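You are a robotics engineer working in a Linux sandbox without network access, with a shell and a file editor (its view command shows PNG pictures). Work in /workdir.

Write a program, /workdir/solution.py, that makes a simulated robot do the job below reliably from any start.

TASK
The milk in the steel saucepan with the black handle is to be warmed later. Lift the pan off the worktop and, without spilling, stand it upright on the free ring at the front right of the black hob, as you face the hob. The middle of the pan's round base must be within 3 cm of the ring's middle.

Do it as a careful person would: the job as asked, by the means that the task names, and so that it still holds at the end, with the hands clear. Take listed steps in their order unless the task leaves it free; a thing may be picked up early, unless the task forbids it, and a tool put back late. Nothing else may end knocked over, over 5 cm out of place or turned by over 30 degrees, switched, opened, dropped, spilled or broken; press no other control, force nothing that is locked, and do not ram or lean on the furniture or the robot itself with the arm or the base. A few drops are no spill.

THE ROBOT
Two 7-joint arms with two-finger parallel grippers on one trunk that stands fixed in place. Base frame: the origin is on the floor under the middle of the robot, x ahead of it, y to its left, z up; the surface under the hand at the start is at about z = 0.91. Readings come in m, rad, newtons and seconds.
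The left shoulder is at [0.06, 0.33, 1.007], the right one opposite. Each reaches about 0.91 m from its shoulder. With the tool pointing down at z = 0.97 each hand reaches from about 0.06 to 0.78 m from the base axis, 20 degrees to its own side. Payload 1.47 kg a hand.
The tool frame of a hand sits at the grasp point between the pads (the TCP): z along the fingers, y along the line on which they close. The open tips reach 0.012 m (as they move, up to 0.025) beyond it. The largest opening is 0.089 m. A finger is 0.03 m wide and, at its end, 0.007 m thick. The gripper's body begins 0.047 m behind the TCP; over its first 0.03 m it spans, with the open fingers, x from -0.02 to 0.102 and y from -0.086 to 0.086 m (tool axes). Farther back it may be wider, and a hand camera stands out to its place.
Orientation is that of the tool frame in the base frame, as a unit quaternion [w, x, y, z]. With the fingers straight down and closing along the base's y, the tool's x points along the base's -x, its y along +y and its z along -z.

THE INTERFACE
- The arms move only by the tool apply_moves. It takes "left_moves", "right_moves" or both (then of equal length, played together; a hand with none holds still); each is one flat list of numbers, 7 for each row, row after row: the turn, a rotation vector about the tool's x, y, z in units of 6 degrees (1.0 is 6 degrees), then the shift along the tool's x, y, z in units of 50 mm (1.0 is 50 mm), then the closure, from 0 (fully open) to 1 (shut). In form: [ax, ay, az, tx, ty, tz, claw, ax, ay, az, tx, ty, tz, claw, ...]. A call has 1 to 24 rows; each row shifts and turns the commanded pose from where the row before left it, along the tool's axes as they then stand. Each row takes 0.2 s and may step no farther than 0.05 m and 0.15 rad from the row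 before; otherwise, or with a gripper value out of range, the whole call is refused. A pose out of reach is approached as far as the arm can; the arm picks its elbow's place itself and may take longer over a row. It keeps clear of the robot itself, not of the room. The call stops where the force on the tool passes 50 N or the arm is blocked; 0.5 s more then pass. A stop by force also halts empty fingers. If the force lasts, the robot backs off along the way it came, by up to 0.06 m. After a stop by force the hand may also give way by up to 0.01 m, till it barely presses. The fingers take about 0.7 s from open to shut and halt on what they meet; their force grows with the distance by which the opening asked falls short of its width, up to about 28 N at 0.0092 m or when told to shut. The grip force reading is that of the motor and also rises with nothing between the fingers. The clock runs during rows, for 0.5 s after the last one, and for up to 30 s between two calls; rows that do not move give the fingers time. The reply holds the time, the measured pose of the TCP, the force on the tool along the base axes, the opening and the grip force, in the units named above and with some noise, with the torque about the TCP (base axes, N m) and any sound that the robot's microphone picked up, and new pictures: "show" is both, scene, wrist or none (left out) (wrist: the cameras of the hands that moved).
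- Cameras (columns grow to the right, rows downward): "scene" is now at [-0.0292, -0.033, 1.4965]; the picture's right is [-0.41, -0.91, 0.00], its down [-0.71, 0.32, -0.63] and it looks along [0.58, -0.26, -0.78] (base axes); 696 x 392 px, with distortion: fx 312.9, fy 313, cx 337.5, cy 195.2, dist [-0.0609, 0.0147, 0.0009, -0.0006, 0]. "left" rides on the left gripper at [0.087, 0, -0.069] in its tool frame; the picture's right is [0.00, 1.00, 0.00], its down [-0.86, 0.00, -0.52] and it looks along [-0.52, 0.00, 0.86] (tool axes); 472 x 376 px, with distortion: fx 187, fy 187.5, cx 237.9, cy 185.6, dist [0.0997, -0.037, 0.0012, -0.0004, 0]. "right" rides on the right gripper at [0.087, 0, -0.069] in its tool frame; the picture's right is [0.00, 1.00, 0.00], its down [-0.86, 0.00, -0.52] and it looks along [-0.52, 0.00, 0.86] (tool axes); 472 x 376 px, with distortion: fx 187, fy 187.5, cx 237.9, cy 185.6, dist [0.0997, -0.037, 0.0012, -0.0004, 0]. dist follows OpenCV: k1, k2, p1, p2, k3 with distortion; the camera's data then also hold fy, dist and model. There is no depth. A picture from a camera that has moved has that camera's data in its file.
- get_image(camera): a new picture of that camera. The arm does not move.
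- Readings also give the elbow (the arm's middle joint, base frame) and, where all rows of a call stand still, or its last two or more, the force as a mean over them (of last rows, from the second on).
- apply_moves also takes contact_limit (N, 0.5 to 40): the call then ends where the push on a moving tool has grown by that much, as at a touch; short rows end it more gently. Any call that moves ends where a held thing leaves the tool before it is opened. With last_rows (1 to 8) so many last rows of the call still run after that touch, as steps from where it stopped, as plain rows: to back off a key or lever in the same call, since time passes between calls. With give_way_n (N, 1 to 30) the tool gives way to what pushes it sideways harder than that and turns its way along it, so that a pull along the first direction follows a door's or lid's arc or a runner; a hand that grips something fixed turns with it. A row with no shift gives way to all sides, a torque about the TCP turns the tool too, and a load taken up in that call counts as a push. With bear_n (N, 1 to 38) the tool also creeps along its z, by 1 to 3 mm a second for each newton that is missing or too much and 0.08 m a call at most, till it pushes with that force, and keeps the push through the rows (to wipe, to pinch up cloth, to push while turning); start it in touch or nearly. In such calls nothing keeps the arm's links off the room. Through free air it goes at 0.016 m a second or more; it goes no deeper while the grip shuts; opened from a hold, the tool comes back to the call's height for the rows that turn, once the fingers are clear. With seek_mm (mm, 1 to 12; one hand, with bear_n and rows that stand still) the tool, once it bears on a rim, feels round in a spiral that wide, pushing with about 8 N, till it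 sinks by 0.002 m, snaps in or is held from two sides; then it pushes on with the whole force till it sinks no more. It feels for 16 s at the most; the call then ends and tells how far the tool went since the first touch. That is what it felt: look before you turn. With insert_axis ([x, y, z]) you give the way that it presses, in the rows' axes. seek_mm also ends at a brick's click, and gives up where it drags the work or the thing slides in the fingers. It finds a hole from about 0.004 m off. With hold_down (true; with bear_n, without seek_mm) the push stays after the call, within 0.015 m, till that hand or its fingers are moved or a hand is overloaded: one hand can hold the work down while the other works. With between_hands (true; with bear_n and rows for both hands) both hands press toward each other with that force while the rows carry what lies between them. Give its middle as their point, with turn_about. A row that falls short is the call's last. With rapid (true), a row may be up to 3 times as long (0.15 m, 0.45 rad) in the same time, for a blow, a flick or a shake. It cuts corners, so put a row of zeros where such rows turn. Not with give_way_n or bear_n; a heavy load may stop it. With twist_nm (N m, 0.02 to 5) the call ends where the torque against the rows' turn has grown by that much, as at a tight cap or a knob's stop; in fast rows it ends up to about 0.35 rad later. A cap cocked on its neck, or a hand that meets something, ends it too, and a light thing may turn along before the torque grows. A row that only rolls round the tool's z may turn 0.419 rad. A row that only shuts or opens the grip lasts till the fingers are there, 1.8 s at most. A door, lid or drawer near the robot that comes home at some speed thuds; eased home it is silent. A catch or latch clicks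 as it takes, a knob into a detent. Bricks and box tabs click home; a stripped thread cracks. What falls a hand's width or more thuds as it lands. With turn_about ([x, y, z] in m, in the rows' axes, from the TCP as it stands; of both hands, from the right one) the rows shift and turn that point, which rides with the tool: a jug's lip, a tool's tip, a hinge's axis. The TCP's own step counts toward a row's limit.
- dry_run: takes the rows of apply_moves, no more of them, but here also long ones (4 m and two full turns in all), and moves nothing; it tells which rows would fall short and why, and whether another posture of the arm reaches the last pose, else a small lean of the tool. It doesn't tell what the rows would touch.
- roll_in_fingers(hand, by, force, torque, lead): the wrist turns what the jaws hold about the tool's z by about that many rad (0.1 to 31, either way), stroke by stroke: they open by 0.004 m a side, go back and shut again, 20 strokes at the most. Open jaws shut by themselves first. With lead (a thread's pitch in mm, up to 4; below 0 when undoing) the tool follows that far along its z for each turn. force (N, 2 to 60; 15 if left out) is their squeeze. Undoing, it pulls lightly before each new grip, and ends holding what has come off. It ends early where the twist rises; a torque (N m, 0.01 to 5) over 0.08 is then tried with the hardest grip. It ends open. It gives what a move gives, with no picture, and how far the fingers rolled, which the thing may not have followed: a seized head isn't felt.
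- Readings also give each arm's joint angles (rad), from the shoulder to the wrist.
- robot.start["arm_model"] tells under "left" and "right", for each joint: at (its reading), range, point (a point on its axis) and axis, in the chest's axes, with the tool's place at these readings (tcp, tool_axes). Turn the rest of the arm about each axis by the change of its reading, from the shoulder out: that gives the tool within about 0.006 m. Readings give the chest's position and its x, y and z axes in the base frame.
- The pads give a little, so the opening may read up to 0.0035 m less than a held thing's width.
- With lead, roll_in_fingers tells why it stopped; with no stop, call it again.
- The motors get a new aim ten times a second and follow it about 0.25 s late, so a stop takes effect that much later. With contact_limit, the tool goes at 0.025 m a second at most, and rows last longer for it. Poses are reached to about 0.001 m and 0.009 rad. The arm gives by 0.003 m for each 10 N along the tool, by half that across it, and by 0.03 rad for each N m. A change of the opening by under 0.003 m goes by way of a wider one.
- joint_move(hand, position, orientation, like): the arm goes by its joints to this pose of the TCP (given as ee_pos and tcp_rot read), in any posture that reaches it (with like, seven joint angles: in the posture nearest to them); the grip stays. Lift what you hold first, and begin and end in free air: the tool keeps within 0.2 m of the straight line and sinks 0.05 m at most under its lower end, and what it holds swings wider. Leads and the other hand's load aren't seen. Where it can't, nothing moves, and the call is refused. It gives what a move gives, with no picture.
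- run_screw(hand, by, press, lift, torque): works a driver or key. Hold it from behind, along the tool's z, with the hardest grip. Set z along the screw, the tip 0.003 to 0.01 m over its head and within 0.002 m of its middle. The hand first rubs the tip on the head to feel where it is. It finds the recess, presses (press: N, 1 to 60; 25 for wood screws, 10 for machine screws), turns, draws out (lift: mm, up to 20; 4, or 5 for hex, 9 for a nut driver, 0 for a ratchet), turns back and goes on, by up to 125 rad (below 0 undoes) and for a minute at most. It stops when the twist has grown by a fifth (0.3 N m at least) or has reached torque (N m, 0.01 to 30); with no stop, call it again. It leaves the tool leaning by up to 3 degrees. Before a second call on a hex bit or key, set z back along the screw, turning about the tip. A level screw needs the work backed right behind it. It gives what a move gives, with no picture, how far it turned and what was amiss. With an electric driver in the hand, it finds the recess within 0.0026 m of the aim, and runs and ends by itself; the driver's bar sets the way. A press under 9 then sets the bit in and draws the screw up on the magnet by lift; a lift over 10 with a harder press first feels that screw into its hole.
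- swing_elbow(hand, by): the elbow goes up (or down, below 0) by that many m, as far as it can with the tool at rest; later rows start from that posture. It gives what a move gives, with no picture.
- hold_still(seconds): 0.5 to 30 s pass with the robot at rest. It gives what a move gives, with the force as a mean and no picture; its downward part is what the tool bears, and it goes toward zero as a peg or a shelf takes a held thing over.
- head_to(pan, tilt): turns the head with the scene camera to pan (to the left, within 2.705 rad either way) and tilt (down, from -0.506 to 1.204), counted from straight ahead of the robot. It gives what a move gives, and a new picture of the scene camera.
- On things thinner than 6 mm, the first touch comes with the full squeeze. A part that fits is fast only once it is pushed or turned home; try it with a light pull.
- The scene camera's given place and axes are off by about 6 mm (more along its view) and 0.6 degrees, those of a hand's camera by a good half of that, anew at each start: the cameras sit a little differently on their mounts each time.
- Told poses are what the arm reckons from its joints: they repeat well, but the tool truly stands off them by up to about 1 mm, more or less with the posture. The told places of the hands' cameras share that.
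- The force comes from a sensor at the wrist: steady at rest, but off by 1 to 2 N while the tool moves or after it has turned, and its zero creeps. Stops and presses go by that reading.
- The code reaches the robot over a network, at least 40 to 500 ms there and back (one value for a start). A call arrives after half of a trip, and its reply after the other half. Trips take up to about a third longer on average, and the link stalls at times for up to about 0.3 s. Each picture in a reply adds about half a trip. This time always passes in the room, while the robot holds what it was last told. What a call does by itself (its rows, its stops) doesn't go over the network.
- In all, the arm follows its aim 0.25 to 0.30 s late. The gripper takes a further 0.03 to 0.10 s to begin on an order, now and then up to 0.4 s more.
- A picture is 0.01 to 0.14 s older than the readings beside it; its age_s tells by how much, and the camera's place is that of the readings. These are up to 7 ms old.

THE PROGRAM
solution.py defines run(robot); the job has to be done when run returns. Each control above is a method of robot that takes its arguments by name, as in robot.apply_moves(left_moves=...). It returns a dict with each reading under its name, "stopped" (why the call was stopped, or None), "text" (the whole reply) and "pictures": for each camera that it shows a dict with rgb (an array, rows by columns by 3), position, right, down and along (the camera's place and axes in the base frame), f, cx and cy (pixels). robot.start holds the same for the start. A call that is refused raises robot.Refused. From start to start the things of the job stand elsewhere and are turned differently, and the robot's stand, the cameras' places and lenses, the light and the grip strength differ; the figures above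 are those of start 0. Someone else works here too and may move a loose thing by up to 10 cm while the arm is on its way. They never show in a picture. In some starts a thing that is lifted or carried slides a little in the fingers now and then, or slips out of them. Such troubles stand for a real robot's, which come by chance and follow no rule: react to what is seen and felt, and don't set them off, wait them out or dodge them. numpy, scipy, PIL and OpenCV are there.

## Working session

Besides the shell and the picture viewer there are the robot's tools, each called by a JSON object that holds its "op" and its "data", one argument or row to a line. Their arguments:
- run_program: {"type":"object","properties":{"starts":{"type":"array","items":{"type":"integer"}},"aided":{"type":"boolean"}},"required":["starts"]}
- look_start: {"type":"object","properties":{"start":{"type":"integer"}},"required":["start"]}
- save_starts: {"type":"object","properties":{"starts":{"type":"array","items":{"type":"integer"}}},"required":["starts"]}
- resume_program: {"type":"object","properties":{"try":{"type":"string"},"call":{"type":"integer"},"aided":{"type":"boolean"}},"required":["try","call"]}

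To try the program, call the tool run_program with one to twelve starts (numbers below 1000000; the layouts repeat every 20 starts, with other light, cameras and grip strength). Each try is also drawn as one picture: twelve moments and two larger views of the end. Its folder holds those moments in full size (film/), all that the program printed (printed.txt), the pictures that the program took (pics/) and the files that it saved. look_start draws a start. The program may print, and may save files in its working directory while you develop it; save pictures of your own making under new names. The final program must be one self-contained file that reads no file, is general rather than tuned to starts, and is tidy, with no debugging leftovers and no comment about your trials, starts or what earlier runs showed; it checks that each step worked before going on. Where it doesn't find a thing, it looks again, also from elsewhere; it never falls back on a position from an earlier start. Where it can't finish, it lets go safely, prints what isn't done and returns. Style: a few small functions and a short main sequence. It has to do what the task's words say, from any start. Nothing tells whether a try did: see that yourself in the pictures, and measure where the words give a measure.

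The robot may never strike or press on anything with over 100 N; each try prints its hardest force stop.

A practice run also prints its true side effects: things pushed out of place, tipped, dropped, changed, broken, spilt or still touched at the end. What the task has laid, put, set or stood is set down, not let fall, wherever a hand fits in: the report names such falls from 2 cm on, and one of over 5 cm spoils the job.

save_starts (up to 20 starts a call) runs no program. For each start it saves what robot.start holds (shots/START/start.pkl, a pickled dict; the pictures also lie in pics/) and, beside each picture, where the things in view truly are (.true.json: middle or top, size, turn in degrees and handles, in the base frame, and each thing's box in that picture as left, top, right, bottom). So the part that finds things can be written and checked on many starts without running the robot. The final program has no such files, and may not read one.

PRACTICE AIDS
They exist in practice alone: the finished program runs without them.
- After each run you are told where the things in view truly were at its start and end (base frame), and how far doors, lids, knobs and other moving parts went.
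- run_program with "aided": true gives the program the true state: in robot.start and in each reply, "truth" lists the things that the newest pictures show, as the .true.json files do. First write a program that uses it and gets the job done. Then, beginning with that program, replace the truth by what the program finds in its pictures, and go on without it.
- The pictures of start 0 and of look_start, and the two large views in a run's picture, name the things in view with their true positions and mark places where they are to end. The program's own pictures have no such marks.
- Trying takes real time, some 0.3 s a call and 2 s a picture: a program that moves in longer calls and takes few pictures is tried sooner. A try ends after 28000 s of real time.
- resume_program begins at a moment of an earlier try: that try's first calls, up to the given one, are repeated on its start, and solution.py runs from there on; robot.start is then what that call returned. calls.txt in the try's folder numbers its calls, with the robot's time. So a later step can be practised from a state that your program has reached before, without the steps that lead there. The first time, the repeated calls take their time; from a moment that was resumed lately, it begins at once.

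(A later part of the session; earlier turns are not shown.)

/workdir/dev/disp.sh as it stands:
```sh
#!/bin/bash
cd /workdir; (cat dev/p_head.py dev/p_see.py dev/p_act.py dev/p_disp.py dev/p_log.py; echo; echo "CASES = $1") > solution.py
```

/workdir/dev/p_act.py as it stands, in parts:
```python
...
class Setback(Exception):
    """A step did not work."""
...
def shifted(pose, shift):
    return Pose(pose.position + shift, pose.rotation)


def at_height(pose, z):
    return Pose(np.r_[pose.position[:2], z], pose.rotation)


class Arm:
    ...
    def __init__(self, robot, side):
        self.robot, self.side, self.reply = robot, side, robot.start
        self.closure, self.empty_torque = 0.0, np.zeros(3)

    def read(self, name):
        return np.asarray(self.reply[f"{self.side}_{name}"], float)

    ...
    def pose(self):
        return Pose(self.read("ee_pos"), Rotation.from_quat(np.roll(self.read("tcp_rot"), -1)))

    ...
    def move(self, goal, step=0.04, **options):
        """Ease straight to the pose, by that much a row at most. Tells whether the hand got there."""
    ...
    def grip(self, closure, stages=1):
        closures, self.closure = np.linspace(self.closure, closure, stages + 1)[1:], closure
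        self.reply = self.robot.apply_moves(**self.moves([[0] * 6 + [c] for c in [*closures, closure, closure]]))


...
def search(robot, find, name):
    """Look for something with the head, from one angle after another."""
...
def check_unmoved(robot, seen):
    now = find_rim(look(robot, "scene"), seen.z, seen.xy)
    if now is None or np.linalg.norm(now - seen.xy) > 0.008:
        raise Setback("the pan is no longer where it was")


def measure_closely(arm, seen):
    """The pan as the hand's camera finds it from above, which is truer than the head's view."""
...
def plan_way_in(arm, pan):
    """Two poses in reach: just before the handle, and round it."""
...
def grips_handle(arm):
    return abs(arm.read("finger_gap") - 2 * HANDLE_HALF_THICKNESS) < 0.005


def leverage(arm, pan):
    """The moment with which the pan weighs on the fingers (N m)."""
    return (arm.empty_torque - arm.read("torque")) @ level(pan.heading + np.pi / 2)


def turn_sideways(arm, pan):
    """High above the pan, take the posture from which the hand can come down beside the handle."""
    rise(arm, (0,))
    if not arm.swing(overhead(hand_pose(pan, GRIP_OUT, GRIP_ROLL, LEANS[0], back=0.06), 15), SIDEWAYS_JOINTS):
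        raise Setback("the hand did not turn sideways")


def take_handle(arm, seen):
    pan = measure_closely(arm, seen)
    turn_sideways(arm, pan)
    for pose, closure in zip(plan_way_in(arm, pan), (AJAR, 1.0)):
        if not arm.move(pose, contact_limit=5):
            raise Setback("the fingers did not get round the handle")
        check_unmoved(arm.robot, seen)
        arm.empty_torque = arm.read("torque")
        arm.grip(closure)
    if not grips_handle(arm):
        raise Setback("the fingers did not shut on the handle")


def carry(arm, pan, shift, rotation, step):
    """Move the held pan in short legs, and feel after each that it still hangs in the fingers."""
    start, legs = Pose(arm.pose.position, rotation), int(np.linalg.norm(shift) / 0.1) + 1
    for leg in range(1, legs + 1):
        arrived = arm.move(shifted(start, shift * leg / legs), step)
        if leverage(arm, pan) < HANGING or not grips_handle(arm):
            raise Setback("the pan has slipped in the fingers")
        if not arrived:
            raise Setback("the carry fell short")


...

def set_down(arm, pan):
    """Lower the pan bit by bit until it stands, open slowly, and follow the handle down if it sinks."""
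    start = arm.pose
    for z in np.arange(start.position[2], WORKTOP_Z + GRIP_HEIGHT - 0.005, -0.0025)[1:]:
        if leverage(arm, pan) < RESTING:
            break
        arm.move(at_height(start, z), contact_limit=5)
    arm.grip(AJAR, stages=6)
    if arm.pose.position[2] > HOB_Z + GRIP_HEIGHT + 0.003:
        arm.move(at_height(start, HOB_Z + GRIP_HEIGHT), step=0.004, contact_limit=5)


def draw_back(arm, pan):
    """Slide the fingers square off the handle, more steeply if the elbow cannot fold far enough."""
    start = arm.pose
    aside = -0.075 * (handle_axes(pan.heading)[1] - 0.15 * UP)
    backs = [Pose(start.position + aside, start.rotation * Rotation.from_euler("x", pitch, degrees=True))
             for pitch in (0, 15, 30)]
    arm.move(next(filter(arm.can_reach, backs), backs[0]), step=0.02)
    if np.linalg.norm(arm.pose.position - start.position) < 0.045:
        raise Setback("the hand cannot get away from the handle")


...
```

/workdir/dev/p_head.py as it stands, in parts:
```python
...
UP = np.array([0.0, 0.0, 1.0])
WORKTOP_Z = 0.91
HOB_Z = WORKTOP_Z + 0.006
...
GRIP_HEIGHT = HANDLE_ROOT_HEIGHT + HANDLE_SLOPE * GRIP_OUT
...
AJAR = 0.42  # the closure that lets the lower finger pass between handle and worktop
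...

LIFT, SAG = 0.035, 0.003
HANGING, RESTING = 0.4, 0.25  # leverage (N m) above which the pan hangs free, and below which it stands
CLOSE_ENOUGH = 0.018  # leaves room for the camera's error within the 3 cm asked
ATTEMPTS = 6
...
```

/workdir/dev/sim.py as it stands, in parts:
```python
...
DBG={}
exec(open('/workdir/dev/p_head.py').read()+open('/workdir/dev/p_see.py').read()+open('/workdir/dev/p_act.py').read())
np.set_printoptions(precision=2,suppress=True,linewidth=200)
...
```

View /workdir/runs/019_start10/film.png

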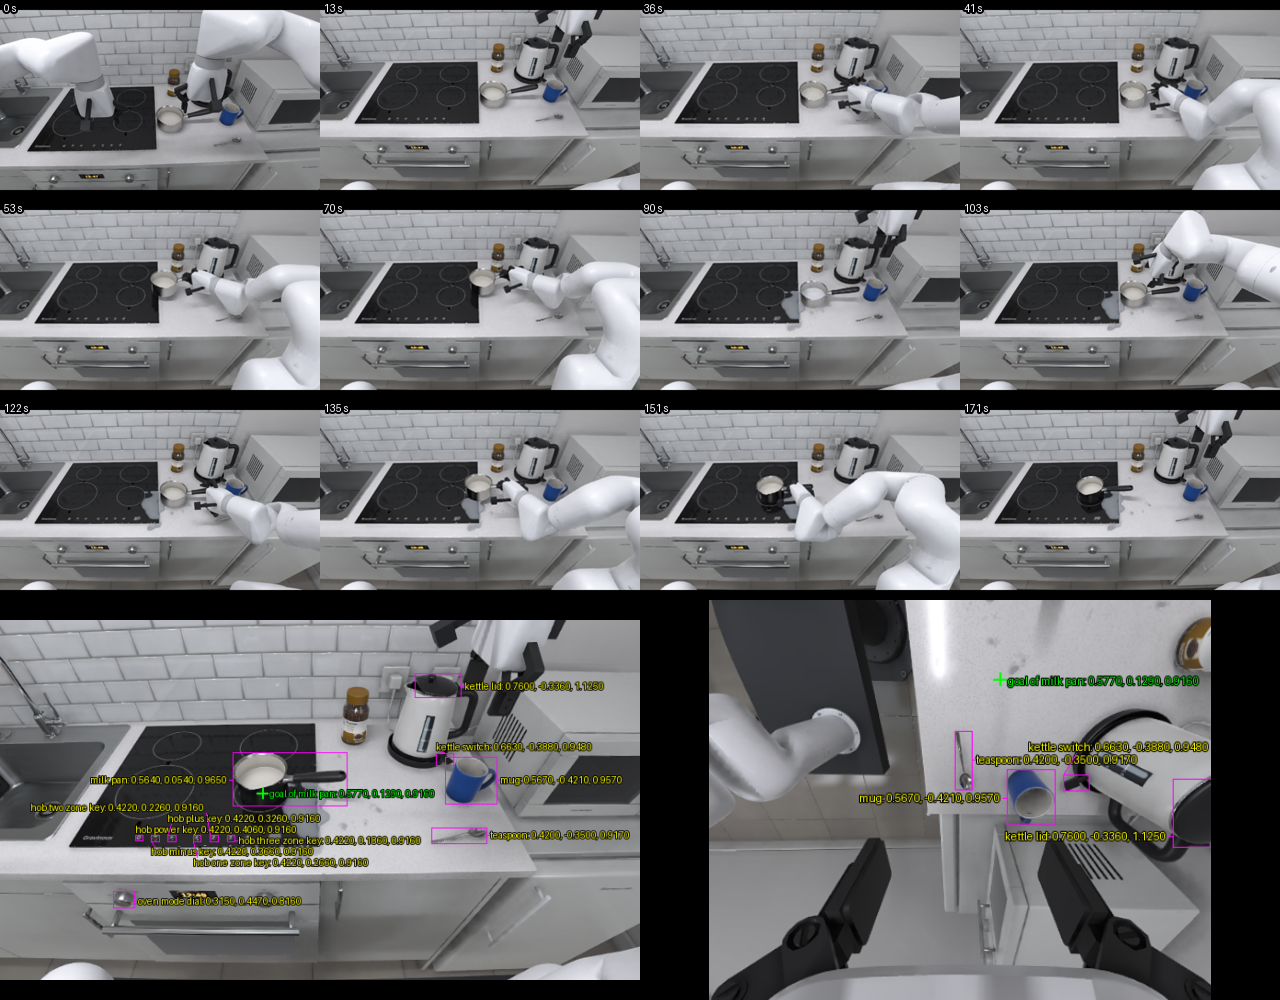

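```bash
cd /workdir; grep -m2 -h 'blocked' runs/019_start10/log.txt | cut -c150-420; for d in runs/008_start104 runs/016_start29; do echo $d; grep -E 'TRUE milk|find_rim|find_pan' $d/log.txt | cut -c1-200 | head -8; done; echo; grep -L 'every row is in reach' runs/01[3-7]*/log.txt; grep -c 'would fall short' runs/01[3-7]*/log.txt | grep -v ':0'; grep -h 'would fall short' runs/01[3-7]*/log.txt | cut -c1-140 | sort | uniq -c
```

```text
2] STOP stopped in row 1 (right hand): the arm was blocked (forearm on something outside); the commanded pose is now the measured one
TOP stopped in row 1 (right hand): the arm was blocked (forearm on something outside); the commanded pose is now the measured one
runs/008_start104
      TRUE milk pan [0.618, -0.09, 0.986, -90.0, 0.0] {'centre': [0.615, -0.165, 0.959], 'tilt': 0, 'foot_top_z': [0.91, 1.008]}
      dbg {'pan': [0.441, 0.633, 0.537, 0.36], 'find_pan1': [0.616, -0.085, -87.37]}
      dbg {'rim': 0.457, 'find_rim1': [0.557, -0.074]}
      dbg {'pan': [0.427, 0.595, 0.511, 0.36], 'find_pan1': [0.621, -0.083, -89.138]}
      dbg {'rim': 0.454, 'find_rim1': [0.558, -0.073]}
      dbg {'pan': [0.441, 0.633, 0.537, 0.359], 'find_pan1': [0.615, -0.085, -87.321]}
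      dbg {'rim': 0.464, 'find_rim1': [0.557, -0.074]}
      dbg {'pan': [0.443, 0.628, 0.536, 0.36], 'find_pan1': [0.616, -0.085, -87.34]}
runs/016_start29
      TRUE milk pan [0.559, -0.089, 0.986, -90.0, 0.0] {'centre': [0.556, -0.164, 0.959], 'tilt': 0, 'foot_top_z': [0.91, 1.008]}
      dbg {'pan': [0.456, 0.617, 0.536, 0.271], 'find_pan1': [0.56, -0.092, -88.664]}
      dbg {'rim': 0.467, 'find_rim1': [0.566, -0.09]}
      dbg {'pads': [0.614, -2.895, -0.069, -0.314], 'pan': [0.453, 0.671, 0.562], 'find_pan2': [0.559, -0.089, -89.704]}
      dbg {'rim': 0.475, 'find_rim1': [0.566, -0.09]}
      dbg {'rim': 0.473, 'find_rim1': [0.567, -0.088]}
      dbg {'pan': [0.461, 0.618, 0.54, 0.258], 'find_pan1': [0.563, -0.093, -89.139]}
      dbg {'rim': 0.466, 'find_rim1': [0.566, -0.09]}
```

```bash
cd /workdir; cp dev/p_act.py dev/p_act_v2.py; python3 - <<'E'
p='/workdir/dev/p_act.py'
s=open(p).read()
old=s[s.index('def take_handle(arm, seen):'):s.index('def carry(arm')]
new='''def feel_way(arm, pose, seen):
    """Go to a pose by the handle without pushing on anything, and see that the pan has stayed put."""
    if not arm.move(pose, contact_limit=5):
        raise Setback("the fingers did not get round the handle")
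    check_unmoved(arm.robot, seen)


def take_handle(arm, seen):
    pan = measure_closely(arm, seen)
    turn_sideways(arm, pan)
    before, around = plan_way_in(arm, pan)
    feel_way(arm, before, seen)
    arm.grip(AJAR)
    feel_way(arm, around, seen)
    arm.taken_at, arm.empty_torque = arm.pose, arm.read("torque")
    arm.grip(1.0)
    if not grips_handle(arm):
        raise Setback("the fingers did not shut on the handle")


'''
s=s.replace(old,new)
old=s[s.index('def set_down(arm, pan):'):s.index('def draw_back(arm')]
new='''def lower(arm, pan):
    """Lower the pan bit by bit. Tells whether it has come to stand."""
    start = arm.pose
    for z in np.arange(start.position[2], WORKTOP_Z + GRIP_HEIGHT - 0.005, -0.0025)[1:]:
        if leverage(arm, pan) < RESTING or arm.pose.position[2] > z + 0.01:
            break
        arm.move(at_height(start, z), contact_limit=5)
    return leverage(arm, pan) < HANGING or arm.pose.position[2] < STANDING_Z + 0.003


def set_down(arm, pan):
    """Stand the pan here, or else where it was taken from. Open slowly, and follow the handle if it sinks."""
    if not lower(arm, pan):
        arm.move(shifted(arm.taken_at, LIFT * UP), step=0.008)
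        if not lower(arm, pan):
            raise Setback("the pan cannot be set down, so the hand keeps hold of it")
    arm.grip(AJAR, stages=6)
    if arm.pose.position[2] > STANDING_Z + 0.003:
        arm.move(at_height(arm.pose, STANDING_Z), step=0.004, contact_limit=5)


'''
s=s.replace(old,new)
s=s.replace("self.closure, self.empty_torque = 0.0, np.zeros(3)","self.closure, self.taken_at, self.empty_torque = 0.0, None, None")
open(p,'w').write(s)
p='/workdir/dev/p_head.py'
s=open(p).read()
s=s.replace('''LIFT, SAG = 0.035, 0.003
''','''LIFT, SAG = 0.035, 0.003
STANDING_Z = HOB_Z + GRIP_HEIGHT  # the hand's height when the pan stands on the hob
''')
open(p,'w').write(s)
E
python3 - <<'E'
import glob,re,numpy as np
# lag and leverage at the end of each past descent
for f in sorted(glob.glob('/workdir/runs/01[5-9]*/log.txt')):
    L=open(f).read().splitlines(); z0=None; k=0; out=[]
    for l in L:
        m=re.search(r' p\[([^\]]*)\] F\[([^\]]*)\] T\[([^\]]*)\]',l)
        if not m: continue
        z=float(m[1].split(',')[2]); T=float(m[3].split(',')[0])
        if 'set_down<let_go' in l and 'grip<' not in l and not opened:
            k+=1; out.append((round(1000*(z-(z0-0.0025*k)),1),T,z))
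        elif 'grip<set_down' in l:
            opened=True
            if out: print(f.split('/')[3],'maxlag',max(o[0] for o in out),'end',out[-1],'n',k)
            out=[];k=0
        elif 'set_down' not in l: z0=z; opened=False
E
```

```text
016_start14 maxlag 2.0 end (2.0, -0.24, 0.982) n 12
016_start16 maxlag 2.0 end (1.5, 0.02, 0.983) n 11
016_start17 maxlag 2.0 end (2.0, -0.05, 0.983) n 12
016_start19 maxlag 1.5 end (1.5, -0.07, 0.982) n 11
016_start20 maxlag 2.0 end (2.0, -0.15, 0.988) n 8
016_start23 maxlag 2.0 end (2.0, -0.11, 0.981) n 12
016_start24 maxlag 2.0 end (2.0, -0.01, 0.982) n 12
016_start26 maxlag 2.0 end (2.0, -0.07, 0.984) n 12
016_start27 maxlag 3.0 end (3.0, -0.17, 0.982) n 12
016_start28 maxlag 10.0 end (10.0, -0.31, 0.981) n 16
016_start29 maxlag 0.5 end (0.5, -0.27, 0.988) n 9
016_start30 maxlag 2.0 end (2.0, -0.23, 0.983) n 12
017_start319 maxlag 8.5 end (8.5, -0.2, 0.981) n 15
017_start331 maxlag 2.5 end (2.5, -0.21, 0.98) n 13
017_start342 maxlag 2.0 end (2.0, -0.2, 0.982) n 12
017_start353 maxlag 2.0 end (2.0, -0.02, 0.981) n 12
017_start364 maxlag 0.5 end (0.5, -0.04, 0.983) n 11
017_start375 maxlag 2.0 end (2.0, -0.06, 0.982) n 12
017_start386 maxlag 2.0 end (2.0, -0.19, 0.981) n 12
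017_start397 maxlag 2.5 end (2.5, -0.18, 0.98) n 13
017_start408 maxlag 0.5 end (0.5, -0.07, 0.982) n 11
017_start410 maxlag 1.0 end (1.0, -0.22, 0.982) n 12
018_start16 maxlag 34.5 end (34.5, -0.68, 1.007) n 15
018_start6 maxlag 5.0 end (5.0, -0.5, 0.975) n 16
018_start6 maxlag 3.0 end (1.0, 0.04, 0.988) n 8
019_start1 maxlag 10.0 end (10.0, -0.32, 0.98) n 16
019_start1 maxlag 1.0 end (1.0, -0.09, 0.982) n 14
019_start10 maxlag 43.5 end (43.5, -0.65, 1.016) n 15
019_start10 maxlag 1.0 end (0.0, 0.1, 0.984) n 10
019_start11 maxlag 2.0 end (2.0, -0.26, 0.976) n 14
019_start11 maxlag 3.0 end (3.0, -0.26, 0.982) n 12
019_start13 maxlag 2.5 end (2.5, -0.32, 0.975) n 15
019_start13 maxlag 2.0 end (2.0, -0.16, 0.981) n 12
019_start9 maxlag 2.5 end (2.5, -0.18, 0.98) n 13
019_start9 maxlag 11.0 end (11.0, -0.31, 0.981) n 18
```

```bash
cd /workdir; sed -i 's/or arm.pose.position\[2\] < STANDING_Z + 0.003$/or arm.pose.position[2] < STANDING_Z + 0.008/' dev/p_act.py; grep -n STANDING_Z dev/p_act.py; dev/disp.sh '{10:(0.05,0.05,15),16:(-0.095,0,0)}'
```

```text
232:    return leverage(arm, pan) < HANGING or arm.pose.position[2] < STANDING_Z + 0.008
242:    if arm.pose.position[2] > STANDING_Z + 0.003:
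243:        arm.move(at_height(arm.pose, STANDING_Z), step=0.004, contact_limit=5)
```

{"op": "run_program", "data": {
  "starts": [10,16]
}}

```text
start 10: the program ran to its end; ended at 173 s after 95 calls; force stops 0; side effects: mug tipped; mug was pushed out of place; picture: runs/020_start10/film.png
truly, at the start (base frame, m): milk pan middle [0.548, -0.165, 0.959], turned -90.0 degrees; hob front right ring top [0.577, 0.129, 0.916], turned -90.0 degrees; hob four zone key middle [0.422, 0.146, 0.916], slid to -0.0 (shut 0.0, open 0.002); hob three zone key middle [0.422, 0.186, 0.916], slid to -0.0 (shut 0.0, open 0.002); hob two zone key middle [0.422, 0.226, 0.916], slid to -0.0 (shut 0.0, open 0.002); hob one zone key middle [0.422, 0.266, 0.916], slid to -0.0 (shut 0.0, open 0.002); hob plus key middle [0.422, 0.326, 0.916], slid to -0.0 (shut 0.0, open 0.002); hob minus key middle [0.422, 0.366, 0.916], slid to -0.0 (shut 0.0, open 0.002); oven temperature dial middle [0.315, 0.107, 0.816], turned to 0.0 degrees (shut 0.0, open 260.0); hob power key middle [0.422, 0.406, 0.916], slid to -0.0 (shut 0.0, open 0.002); teaspoon middle [0.42, -0.35, 0.917], turned -80.0 degrees; mug middle [0.56, -0.418, 0.957], turned -90.0 degrees; oven mode dial middle [0.315, 0.447, 0.816], turned to 0.0 degrees (shut 0.0, open 270.0)
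truly, at the end (base frame, m): milk pan middle [0.562, 0.053, 0.965], turned -98.0 degrees; hob front right ring top [0.577, 0.129, 0.916], turned -90.0 degrees; hob power key middle [0.422, 0.406, 0.916], slid to -0.0 (shut 0.0, open 0.002); hob minus key middle [0.422, 0.366, 0.916], slid to -0.0 (shut 0.0, open 0.002); hob plus key middle [0.422, 0.326, 0.916], slid to -0.0 (shut 0.0, open 0.002); teaspoon middle [0.42, -0.35, 0.917], turned -80.0 degrees; kettle lid middle [0.76, -0.336, 1.125], turned to -0.0 degrees (shut 0.0, open 82.0); mug middle [0.515, -0.436, 0.941], turned -118.0 degrees; hob one zone key middle [0.422, 0.266, 0.916], slid to -0.0 (shut 0.0, open 0.002); oven mode dial middle [0.315, 0.447, 0.816], turned to 0.0 degrees (shut 0.0, open 270.0); hob two zone key middle [0.422, 0.226, 0.916], slid to -0.0 (shut 0.0, open 0.002); kettle switch middle [0.663, -0.388, 0.948], turned to 0.0 degrees (shut 0.0, open 14.0); hob three zone key middle [0.422, 0.186, 0.916], slid to -0.0 (shut 0.0, open 0.002)
truly, parts that move: hob four zone key slides from 0 (shut) to 2 (open) mm: -0 at the start, -0 to -0 on the way, -0 at the end; hob three zone key slides from 0 (shut) to 2 (open) mm: -0 at the start, -0 to -0 on the way, -0 at the end; hob two zone key slides from 0 (shut) to 2 (open) mm: -0 at the start, -0 to -0 on the way, -0 at the end; hob one zone key slides from 0 (shut) to 2 (open) mm: -0 at the start, -0 to -0 on the way, -0 at the end; hob plus key slides from 0 (shut) to 2 (open) mm: -0 at the start, -0 to -0 on the way, -0 at the end; hob minus key slides from 0 (shut) to 2 (open) mm: -0 at the start, -0 to -0 on the way, -0 at the end; oven temperature dial turns from 0 (shut) to 260 (open) degrees: 0 at the start, 0 to 0 on the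 way, 0 at the end; hob power key slides from 0 (shut) to 2 (open) mm: -0 at the start, -0 to -0 on the way, -0 at the end
displaced 0.05 0.05 15
Done: the pan stands 1 mm from the middle of the ring.

start 16: the program ran to its end; ended at 163 s after 99 calls; force stops 0; side effects: none; picture: runs/020_start16/film.png
truly, at the start (base frame, m): milk pan middle [0.488, -0.195, 0.959], turned -90.0 degrees; hob front right ring top [0.527, 0.129, 0.916], turned -90.0 degrees; hob four zone key middle [0.372, 0.147, 0.916], slid to -0.0 (shut 0.0, open 0.002); hob three zone key middle [0.372, 0.187, 0.916], slid to -0.0 (shut 0.0, open 0.002); hob two zone key middle [0.372, 0.227, 0.916], slid to -0.0 (shut 0.0, open 0.002); hob one zone key middle [0.372, 0.267, 0.916], slid to -0.0 (shut 0.0, open 0.002); hob plus key middle [0.372, 0.327, 0.916], slid to -0.0 (shut 0.0, open 0.002); teaspoon middle [0.37, -0.35, 0.917], turned -80.0 degrees; hob minus key middle [0.372, 0.367, 0.916], slid to -0.0 (shut 0.0, open 0.002); hob power key middle [0.372, 0.407, 0.916], slid to -0.0 (shut 0.0, open 0.002); mug middle [0.51, -0.418, 0.957], turned -90.0 degrees; oven temperature dial middle [0.265, 0.107, 0.816], turned to 0.0 degrees (shut 0.0, open 260.0); lid middle [0.77, -0.14, 1.063], turned -90.0 degrees; kettle middle [0.71, -0.364, 1.024], turned -90.0 degrees; coffee jar middle [0.77, -0.14, 0.991], turned -90.0 degrees; oven mode dial middle [0.265, 0.447, 0.816], turned to 0.0 degrees (shut 0.0, open 270.0)
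truly, at the end (base frame, m): milk pan middle [0.531, 0.055, 0.965], turned -97.0 degrees; hob front right ring top [0.527, 0.129, 0.916], turned -90.0 degrees; hob power key middle [0.372, 0.407, 0.916], slid to -0.0 (shut 0.0, open 0.002); kettle lid middle [0.71, -0.336, 1.125], turned to -0.0 degrees (shut 0.0, open 82.0); hob minus key middle [0.372, 0.367, 0.916], slid to -0.0 (shut 0.0, open 0.002); hob plus key middle [0.372, 0.327, 0.916], slid to -0.0 (shut 0.0, open 0.002); mug middle [0.51, -0.418, 0.957], turned -90.0 degrees; teaspoon middle [0.37, -0.35, 0.917], turned -80.0 degrees; hob one zone key middle [0.372, 0.267, 0.916], slid to -0.0 (shut 0.0, open 0.002); kettle switch middle [0.613, -0.388, 0.948], turned to 0.0 degrees (shut 0.0, open 14.0); oven mode dial middle [0.265, 0.447, 0.816], turned to 0.0 degrees (shut 0.0, open 270.0); hob two zone key middle [0.372, 0.227, 0.916], slid to -0.0 (shut 0.0, open 0.002); kettle middle [0.71, -0.364, 1.024], turned -90.0 degrees; lid middle [0.77, -0.14, 1.063], turned -90.0 degrees; hob three zone key middle [0.372, 0.187, 0.916], slid to -0.0 (shut 0.0, open 0.002)
truly, parts that move: hob four zone key slides from 0 (shut) to 2 (open) mm: -0 at the start, -0 to -0 on the way, -0 at the end; hob three zone key slides from 0 (shut) to 2 (open) mm: -0 at the start, -0 to -0 on the way, -0 at the end; hob two zone key slides from 0 (shut) to 2 (open) mm: -0 at the start, -0 to -0 on the way, -0 at the end; hob one zone key slides from 0 (shut) to 2 (open) mm: -0 at the start, -0 to -0 on the way, -0 at the end; hob plus key slides from 0 (shut) to 2 (open) mm: -0 at the start, -0 to -0 on the way, -0 at the end; hob minus key slides from 0 (shut) to 2 (open) mm: -0 at the start, -0 to -0 on the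 way, -0 at the end; hob power key slides from 0 (shut) to 2 (open) mm: -0 at the start, -0 to -0 on the way, -0 at the end; oven temperature dial turns from 0 (shut) to 260 (open) degrees: 0 at the start, 0 to 0 on the way, 0 at the end
displaced -0.095 0 0
Done: the pan stands 14 mm from the middle of the ring.
```

```bash
cd /workdir; grep -E 'displaced<|lower<|set_down' runs/020_start10/log.txt | cut -c1-200 | sed -n '5,19p'; echo; grep -E 'carry<bring|lower<|set_down|find_rim|find_hob' runs/020_start16/log.txt | cut -c1-170 | tail -24
```

```text
 54.1 lower<set_down apply_moves [1,5] p[0.628,-0.159,1.007] F[0.2,0.1,-6.2] T[-0.65,-0.1,0.01] gap 0.0192/22.6 q[-0.0,0.4,-0.0,2.2,-1.1,-0.9,-1.2]
 55.1 lower<set_down apply_moves [1,5] p[0.628,-0.158,1.004] F[0.3,-0.2,-6.3] T[-0.63,-0.12,0.04] gap 0.0192/23.3 q[-0.0,0.4,-0.0,2.2,-1.1,-0.9,-1.2]
 56.0 lower<set_down apply_moves [1,5] p[0.629,-0.159,1.003] F[-0.3,-0.1,-6.3] T[-0.62,-0.14,-0.02] gap 0.0192/22.8 q[-0.0,0.4,-0.0,2.2,-1.1,-0.9,-1.2]
 57.0 lower<set_down apply_moves [1,5] p[0.627,-0.158,1.0] F[0.0,-0.4,-6.4] T[-0.58,-0.15,0.06] gap 0.0192/22.8 q[-0.0,0.4,-0.0,2.2,-1.1,-0.9,-1.2]
 58.0 lower<set_down apply_moves [1,5] p[0.629,-0.16,1.0] F[0.3,-0.2,-6.3] T[-0.62,-0.11,0.05] gap 0.0192/22.8 q[-0.0,0.4,-0.0,2.2,-1.0,-0.9,-1.2]
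 59.2 lower<set_down apply_moves [1,5] p[0.63,-0.16,1.002] F[-0.6,0.1,-6.6] T[-0.61,-0.2,-0.08] gap 0.0192/22.8 q[-0.0,0.4,-0.0,2.2,-1.0,-0.9,-1.2]
 60.3 lower<set_down apply_moves [1,5] p[0.63,-0.16,1.002] F[-0.1,0.8,-6.7] T[-0.66,-0.13,-0.06] gap 0.0192/22.4 q[-0.0,0.4,-0.0,2.2,-1.0,-0.9,-1.2]
 64.9 set_down<let_go apply_moves [19] p[0.542,-0.206,0.994] F[0.1,-0.1,-6.7] T[-0.62,0.0,0.01] gap 0.0192/22.4 q[0.0,0.0,-0.1,2.7,-0.7,-0.9,-1.4]
 65.8 lower<set_down apply_moves [1,5] p[0.543,-0.207,0.992] F[-0.1,-0.2,-7.0] T[-0.58,-0.05,0.02] gap 0.0192/23.3 q[0.0,0.1,-0.1,2.7,-0.6,-0.9,-1.4]
 66.8 lower<set_down apply_moves [1,5] p[0.542,-0.207,0.989] F[0.3,-0.2,-5.9] T[-0.66,0.12,0.04] gap 0.0192/22.3 q[0.0,0.1,-0.1,2.7,-0.6,-0.9,-1.4]
 67.7 lower<set_down apply_moves [1,5] p[0.542,-0.206,0.987] F[0.1,0.2,-6.5] T[-0.65,0.02,-0.02] gap 0.0192/22.7 q[0.0,0.1,-0.1,2.7,-0.6,-0.9,-1.5]
 68.7 lower<set_down apply_moves [1,5] p[0.541,-0.207,0.985] F[-0.5,-0.1,-6.2] T[-0.65,0.03,-0.02] gap 0.0192/22.8 q[0.0,0.1,-0.1,2.7,-0.6,-0.9,-1.5]
 69.7 lower<set_down apply_moves [1,5] p[0.542,-0.207,0.982] F[-0.1,-0.2,-6.4] T[-0.64,0.01,-0.03] gap 0.0192/23.3 q[0.0,0.1,-0.1,2.7,-0.6,-1.0,-1.5]
 70.6 lower<set_down apply_moves [1,5] p[0.542,-0.207,0.98] F[0.1,-0.5,-4.3] T[-0.52,-0.01,-0.04] gap 0.0192/22.8 q[0.0,0.1,-0.1,2.7,-0.6,-1.0,-1.5]
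 71.6 lower<set_down apply_moves [1,5] p[0.542,-0.207,0.978] F[-0.5,-0.4,-1.9] T[-0.19,-0.2,0.0] gap 0.0192/23.2 q[0.0,0.1,-0.1,2.7,-0.6,-1.0,-1.5]

 76.1 grip<set_down apply_moves [8] p[0.487,-0.239,0.976] F[-0.4,-0.2,0.4] T[-0.02,0.03,0.0] gap 0.0521/0.0 q[-0.7,0.0,0.5,2.9,-0.7,-1.1,-1.6]
      dbg {'ring': [0.786, 0.294], 'find_hob1': [0.532, 0.14]}
      dbg {'pan': [0.471, 0.741, 0.606], 'find_pan1': [0.496, -0.109, -90.668], 'rim': 0.473, 'find_rim3': [0.496, -0.109]}
      dbg {'rim': 0.445, 'find_rim1': [0.497, -0.107]}
      dbg {'rim': 0.467, 'find_rim1': [0.497, -0.108]}
      dbg {'rim': 0.487, 'find_rim1': [0.497, -0.108]}
127.0 carry<bring_over_ring apply_moves [9] p[0.487,-0.24,1.009] F[-0.1,0.3,-6.6] T[-0.66,0.0,-0.05] gap 0.0196/27.9 q[0.0,-0.2,-0.2,2.9,-0.8,-1.0,-1.5]
130.2 carry<bring_over_ring apply_moves [11] p[0.498,-0.158,1.009] F[-0.2,0.1,-6.9] T[-0.63,-0.04,-0.02] gap 0.0196/27.6 q[0.2,-0.1,0.1,2.9,-0.2,-0.9,-1.6]
133.0 carry<bring_over_ring apply_moves [11] p[0.51,-0.074,1.009] F[0.0,0.1,-6.3] T[-0.65,0.05,-0.03] gap 0.0196/27.9 q[0.3,0.0,0.3,2.7,0.2,-0.9,-1.8]
136.0 carry<bring_over_ring apply_moves [11] p[0.523,0.008,1.009] F[-0.1,0.3,-6.3] T[-0.68,0.05,-0.05] gap 0.0196/27.2 q[0.5,0.2,0.3,2.5,0.5,-0.9,-2.0]
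      dbg {'rim': 0.818, 'find_rim1': [0.536, 0.142]}
138.0 lower<set_down apply_moves [1,5] p[0.523,0.009,1.007] F[-0.3,0.2,-7.0] T[-0.63,-0.06,-0.05] gap 0.0196/27.5 q[0.5,0.2,0.3,2.5,0.5,-0.9,-2.0]
138.8 lower<set_down apply_moves [1,5] p[0.523,0.008,1.004] F[0.0,0.1,-5.7] T[-0.68,0.12,0.02] gap 0.0196/27.7 q[0.5,0.2,0.3,2.5,0.5,-0.9,-2.0]
139.7 lower<set_down apply_moves [1,5] p[0.524,0.008,1.001] F[0.4,-0.3,-6.8] T[-0.62,0.0,0.06] gap 0.0196/28.1 q[0.5,0.2,0.3,2.5,0.5,-0.9,-2.0]
140.5 lower<set_down apply_moves [1,5] p[0.523,0.008,0.998] F[-0.4,0.1,-6.3] T[-0.65,0.04,-0.04] gap 0.0196/28.0 q[0.5,0.2,0.3,2.5,0.5,-0.9,-2.0]
141.3 lower<set_down apply_moves [1,5] p[0.523,0.009,0.997] F[0.3,0.2,-6.1] T[-0.68,0.09,0.0] gap 0.0196/27.7 q[0.5,0.3,0.3,2.5,0.5,-0.9,-2.0]
142.2 lower<set_down apply_moves [1,5] p[0.522,0.009,0.994] F[-0.1,0.0,-6.6] T[-0.65,0.01,0.02] gap 0.0196/28.3 q[0.5,0.3,0.3,2.5,0.5,-0.9,-2.0]
143.2 lower<set_down apply_moves [1,5] p[0.523,0.008,0.991] F[0.3,-0.1,-6.4] T[-0.63,0.13,0.05] gap 0.0196/27.4 q[0.5,0.3,0.3,2.5,0.5,-0.9,-2.0]
144.0 lower<set_down apply_moves [1,5] p[0.523,0.009,0.989] F[-0.1,0.4,-6.5] T[-0.66,0.07,-0.06] gap 0.0196/27.7 q[0.5,0.3,0.3,2.5,0.5,-0.9,-2.0]
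144.8 lower<set_down apply_moves [1,5] p[0.523,0.008,0.986] F[0.4,-0.3,-5.4] T[-0.41,0.05,0.06] gap 0.0196/28.3 q[0.5,0.3,0.3,2.5,0.5,-1.0,-2.0]
145.7 lower<set_down apply_moves [1,5] p[0.523,0.008,0.985] F[0.4,0.1,-3.7] T[-0.22,-0.07,-0.1] gap 0.0193/28.0 q[0.5,0.3,0.3,2.5,0.5,-1.0,-2.0]
148.9 grip<set_down apply_moves [8] p[0.523,0.009,0.984] F[0.0,0.0,-0.2] T[0.02,-0.03,0.0] gap 0.0521/0.1 q[0.5,0.3,0.3,2.5,0.5,-1.0,-2.0]
149.9 set_down<let_go apply_moves [2,5] p[0.523,0.009,0.98] F[-0.3,-0.1,0.2] T[-0.01,0.01,-0.01] gap 0.0521/0.1 q[0.5,0.3,0.3,2.5,0.5,-1.0,-2.0]
      dbg {'pan': [0.769, 0.527, 0.648], 'find_pan1': [0.555, 0.142, -95.948], 'rim': 0.81, 'find_rim3': [0.546, 0.142]}
```

```bash
cd /workdir; python3 - <<'E'
p='/workdir/dev/p_act.py'
s=open(p).read()
old=s[s.index('def lower(arm, pan):'):s.index('    arm.grip(AJAR, stages=6)')]
new='''def lower(arm, pan):
    """Lower the pan bit by bit, as long as the hand follows. Tells whether the pan has come to stand."""
    for z in np.arange(arm.pose.position[2], WORKTOP_Z + GRIP_HEIGHT - 0.004, -LOWERING_STEP):
        if leverage(arm, pan) < RESTING or arm.pose.position[2] > z + 0.008:
            break
        arm.move(shifted(arm.pose, -LOWERING_STEP * UP), contact_limit=5)
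    return leverage(arm, pan) < HANGING or arm.pose.position[2] < STANDING_Z + 0.008


def set_down(arm, pan):
    """Stand the pan here, or else where it was taken from. Open slowly, and follow the handle if it sinks."""
    if not lower(arm, pan):
        arm.move(shifted(arm.pose, 0.02 * UP), step=0.006)
        arm.move(shifted(arm.taken_at, LIFT * UP), step=0.008)
        if not lower(arm, pan):
            raise Setback("the pan cannot be set down, so the hand keeps hold of it")
'''
s=s.replace(old,new)
open(p,'w').write(s)
p='/workdir/dev/p_head.py'
s=open(p).read()
s=s.replace('LIFT, SAG = 0.035, 0.003\n','LIFT, SAG, LOWERING_STEP = 0.035, 0.003, 0.0025\n')
open(p,'w').write(s)
E
dev/disp.sh '{10:(0.05,0.05,15),12:(-0.06,0.06,0),3:(0.07,0.03,0)}'
```

```text
(no output)
```

{"op": "run_program", "data": {
  "starts": [10,12,3]
}}

```text
start 10: the program ran to its end; ended at 238 s after 135 calls; force stops 0; side effects: none; picture: runs/021_start10/film.png
truly, at the start (base frame, m): milk pan middle [0.548, -0.165, 0.959], turned -90.0 degrees; hob front right ring top [0.577, 0.129, 0.916], turned -90.0 degrees; hob four zone key middle [0.422, 0.146, 0.916], slid to -0.0 (shut 0.0, open 0.002); hob three zone key middle [0.422, 0.186, 0.916], slid to -0.0 (shut 0.0, open 0.002); hob two zone key middle [0.422, 0.226, 0.916], slid to -0.0 (shut 0.0, open 0.002); hob one zone key middle [0.422, 0.266, 0.916], slid to -0.0 (shut 0.0, open 0.002); hob plus key middle [0.422, 0.326, 0.916], slid to -0.0 (shut 0.0, open 0.002); hob minus key middle [0.422, 0.366, 0.916], slid to -0.0 (shut 0.0, open 0.002); oven temperature dial middle [0.315, 0.107, 0.816], turned to 0.0 degrees (shut 0.0, open 260.0); hob power key middle [0.422, 0.406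, 0.916], slid to -0.0 (shut 0.0, open 0.002); teaspoon middle [0.42, -0.35, 0.917], turned -80.0 degrees; mug middle [0.56, -0.418, 0.957], turned -90.0 degrees; oven mode dial middle [0.315, 0.447, 0.816], turned to 0.0 degrees (shut 0.0, open 270.0)
truly, at the end (base frame, m): milk pan middle [0.556, 0.055, 0.965], turned -102.0 degrees; hob front right ring top [0.577, 0.129, 0.916], turned -90.0 degrees; hob power key middle [0.422, 0.406, 0.916], slid to -0.0 (shut 0.0, open 0.002); hob minus key middle [0.422, 0.366, 0.916], slid to -0.0 (shut 0.0, open 0.002); hob plus key middle [0.422, 0.326, 0.916], slid to -0.0 (shut 0.0, open 0.002); teaspoon middle [0.42, -0.35, 0.917], turned -80.0 degrees; kettle lid middle [0.76, -0.336, 1.125], turned to -0.0 degrees (shut 0.0, open 82.0); mug middle [0.56, -0.418, 0.957], turned -90.0 degrees; hob one zone key middle [0.422, 0.266, 0.916], slid to -0.0 (shut 0.0, open 0.002); oven mode dial middle [0.315, 0.447, 0.816], turned to 0.0 degrees (shut 0.0, open 270.0); hob two zone key middle [0.422, 0.226, 0.916], slid to -0.0 (shut 0.0, open 0.002); kettle switch middle [0.663, -0.388, 0.948], turned to 0.0 degrees (shut 0.0, open 14.0); hob three zone key middle [0.422, 0.186, 0.916], slid to -0.0 (shut 0.0, open 0.002)
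truly, parts that move: hob four zone key slides from 0 (shut) to 2 (open) mm: -0 at the start, -0 to -0 on the way, -0 at the end; hob three zone key slides from 0 (shut) to 2 (open) mm: -0 at the start, -0 to -0 on the way, -0 at the end; hob two zone key slides from 0 (shut) to 2 (open) mm: -0 at the start, -0 to -0 on the way, -0 at the end; hob one zone key slides from 0 (shut) to 2 (open) mm: -0 at the start, -0 to -0 on the way, -0 at the end; hob plus key slides from 0 (shut) to 2 (open) mm: -0 at the start, -0 to -0 on the way, -0 at the end; hob minus key slides from 0 (shut) to 2 (open) mm: -0 at the start, -0 to -0 on the way, -0 at the end; oven temperature dial turns from 0 (shut) to 260 (open) degrees: 0 at the start, 0 to 0 on the way, 0 at the end; hob power key slides from 0 (shut) to 2 (open) mm: -0 at the start, -0 to -0 on the way, -0 at the end
displaced 0.05 0.05 15
Starting over: the pan has slipped in the fingers.
Done: the pan stands 2 mm from the middle of the ring.

start 12: the program ran to its end; ended at 163 s after 94 calls; force stops 0; side effects: none; picture: runs/021_start12/film.png
truly, at the start (base frame, m): milk pan middle [0.548, -0.233, 0.959], turned -90.0 degrees; hob front right ring top [0.577, 0.079, 0.916], turned -90.0 degrees; hob four zone key middle [0.422, 0.096, 0.916], slid to -0.0 (shut 0.0, open 0.002); hob three zone key middle [0.422, 0.136, 0.916], slid to -0.0 (shut 0.0, open 0.002); hob two zone key middle [0.422, 0.176, 0.916], slid to -0.0 (shut 0.0, open 0.002); hob one zone key middle [0.422, 0.216, 0.916], slid to -0.0 (shut 0.0, open 0.002); hob plus key middle [0.422, 0.276, 0.916], slid to -0.0 (shut 0.0, open 0.002); hob minus key middle [0.422, 0.316, 0.916], slid to -0.0 (shut 0.0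, open 0.002); oven temperature dial middle [0.315, 0.057, 0.816], turned to 0.0 degrees (shut 0.0, open 260.0); hob power key middle [0.422, 0.356, 0.916], slid to -0.0 (shut 0.0, open 0.002); teaspoon middle [0.42, -0.4, 0.917], turned -80.0 degrees; mug middle [0.56, -0.468, 0.957], turned -90.0 degrees
truly, at the end (base frame, m): milk pan middle [0.562, 0.005, 0.965], turned -94.0 degrees; hob front right ring top [0.577, 0.079, 0.916], turned -90.0 degrees; hob power key middle [0.422, 0.356, 0.916], slid to -0.0 (shut 0.0, open 0.002); hob minus key middle [0.422, 0.316, 0.916], slid to -0.0 (shut 0.0, open 0.002); kettle lid middle [0.76, -0.386, 1.125], turned to -0.0 degrees (shut 0.0, open 82.0); hob plus key middle [0.422, 0.276, 0.916], slid to -0.0 (shut 0.0, open 0.002); teaspoon middle [0.42, -0.4, 0.917], turned -80.0 degrees; mug middle [0.56, -0.468, 0.957], turned -90.0 degrees; oven mode dial middle [0.315, 0.397, 0.816], turned to 0.0 degrees (shut 0.0, open 270.0); hob one zone key middle [0.422, 0.216, 0.916], slid to -0.0 (shut 0.0, open 0.002); kettle switch middle [0.663, -0.438, 0.948], turned to 0.0 degrees (shut 0.0, open 14.0)
truly, parts that move: hob four zone key slides from 0 (shut) to 2 (open) mm: -0 at the start, -0 to -0 on the way, -0 at the end; hob three zone key slides from 0 (shut) to 2 (open) mm: -0 at the start, -0 to -0 on the way, -0 at the end; hob two zone key slides from 0 (shut) to 2 (open) mm: -0 at the start, -0 to -0 on the way, -0 at the end; hob one zone key slides from 0 (shut) to 2 (open) mm: -0 at the start, -0 to -0 on the way, -0 at the end; hob plus key slides from 0 (shut) to 2 (open) mm: -0 at the start, -0 to -0 on the way, -0 at the end; hob minus key slides from 0 (shut) to 2 (open) mm: -0 at the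 start, -0 to -0 on the way, -0 at the end; oven temperature dial turns from 0 (shut) to 260 (open) degrees: 0 at the start, 0 to 0 on the way, 0 at the end; hob power key slides from 0 (shut) to 2 (open) mm: -0 at the start, -0 to -0 on the way, -0 at the end
displaced -0.06 0.06 0
Done: the pan stands 6 mm from the middle of the ring.

start 3: the program ran to its end; ended at 162 s after 93 calls; force stops 0; side effects: none; picture: runs/021_start3/film.png
truly, at the start (base frame, m): milk pan middle [0.5, -0.167, 0.959], turned -90.0 degrees; hob front right ring top [0.527, 0.129, 0.916], turned -90.0 degrees; hob four zone key middle [0.372, 0.147, 0.916], slid to -0.0 (shut 0.0, open 0.002); hob three zone key middle [0.372, 0.187, 0.916], slid to -0.0 (shut 0.0, open 0.002); hob two zone key middle [0.372, 0.227, 0.916], slid to -0.0 (shut 0.0, open 0.002); hob one zone key middle [0.372, 0.267, 0.916], slid to -0.0 (shut 0.0, open 0.002); hob plus key middle [0.372, 0.327, 0.916], slid to -0.0 (shut 0.0, open 0.002); hob minus key middle [0.372, 0.367, 0.916], slid to -0.0 (shut 0.0, open 0.002); oven temperature dial middle [0.265, 0.107, 0.816], turned to 0.0 degrees (shut 0.0, open 260.0); hob power key middle [0.372, 0.407, 0.916], slid to -0.0 (shut 0.0, open 0.002); teaspoon middle [0.37, -0.35, 0.917], turned -80.0 degrees; mug middle [0.51, -0.418, 0.957], turned -90.0 degrees; kettle lid middle [0.71, -0.336, 1.125], turned to -0.0 degrees (shut 0.0, open 82.0); lid middle [0.77, -0.14, 1.063], turned -90.0 degrees; kettle switch middle [0.613, -0.388, 0.948], turned to 0.0 degrees (shut 0.0, open 14.0)
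truly, at the end (base frame, m): milk pan middle [0.511, 0.055, 0.965], turned -99.0 degrees; hob front right ring top [0.527, 0.129, 0.916], turned -90.0 degrees; hob power key middle [0.372, 0.407, 0.916], slid to -0.0 (shut 0.0, open 0.002); kettle lid middle [0.71, -0.336, 1.125], turned to -0.0 degrees (shut 0.0, open 82.0); hob minus key middle [0.372, 0.367, 0.916], slid to -0.0 (shut 0.0, open 0.002); hob plus key middle [0.372, 0.327, 0.916], slid to -0.0 (shut 0.0, open 0.002); mug middle [0.51, -0.418, 0.957], turned -90.0 degrees; teaspoon middle [0.37, -0.35, 0.917], turned -80.0 degrees; hob one zone key middle [0.372, 0.267, 0.916], slid to -0.0 (shut 0.0, open 0.002); kettle switch middle [0.613, -0.388, 0.948], turned to 0.0 degrees (shut 0.0, open 14.0); oven mode dial middle [0.265, 0.447, 0.816], turned to 0.0 degrees (shut 0.0, open 270.0); hob two zone key middle [0.372, 0.227, 0.916], slid to -0.0 (shut 0.0, open 0.002); kettle middle [0.71, -0.364, 1.024], turned -90.0 degrees; lid middle [0.77, -0.14, 1.063], turned -90.0 degrees; hob three zone key middle [0.372, 0.187, 0.916], slid to -0.0 (shut 0.0, open 0.002)
truly, parts that move: hob four zone key slides from 0 (shut) to 2 (open) mm: -0 at the start, -0 to -0 on the way, -0 at the end; hob three zone key slides from 0 (shut) to 2 (open) mm: -0 at the start, -0 to -0 on the way, -0 at the end; hob two zone key slides from 0 (shut) to 2 (open) mm: -0 at the start, -0 to -0 on the way, -0 at the end; hob one zone key slides from 0 (shut) to 2 (open) mm: -0 at the start, -0 to -0 on the way, -0 at the end; hob plus key slides from 0 (shut) to 2 (open) mm: -0 at the start, -0 to -0 on the way, -0 at the end; hob minus key slides from 0 (shut) to 2 (open) mm: -0 at the start, -0 to -0 on the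 way, -0 at the end; oven temperature dial turns from 0 (shut) to 260 (open) degrees: 0 at the start, 0 to 0 on the way, 0 at the end; hob power key slides from 0 (shut) to 2 (open) mm: -0 at the start, -0 to -0 on the way, -0 at the end
displaced 0.07 0.03 0
Done: the pan stands 2 mm from the middle of the ring.
```

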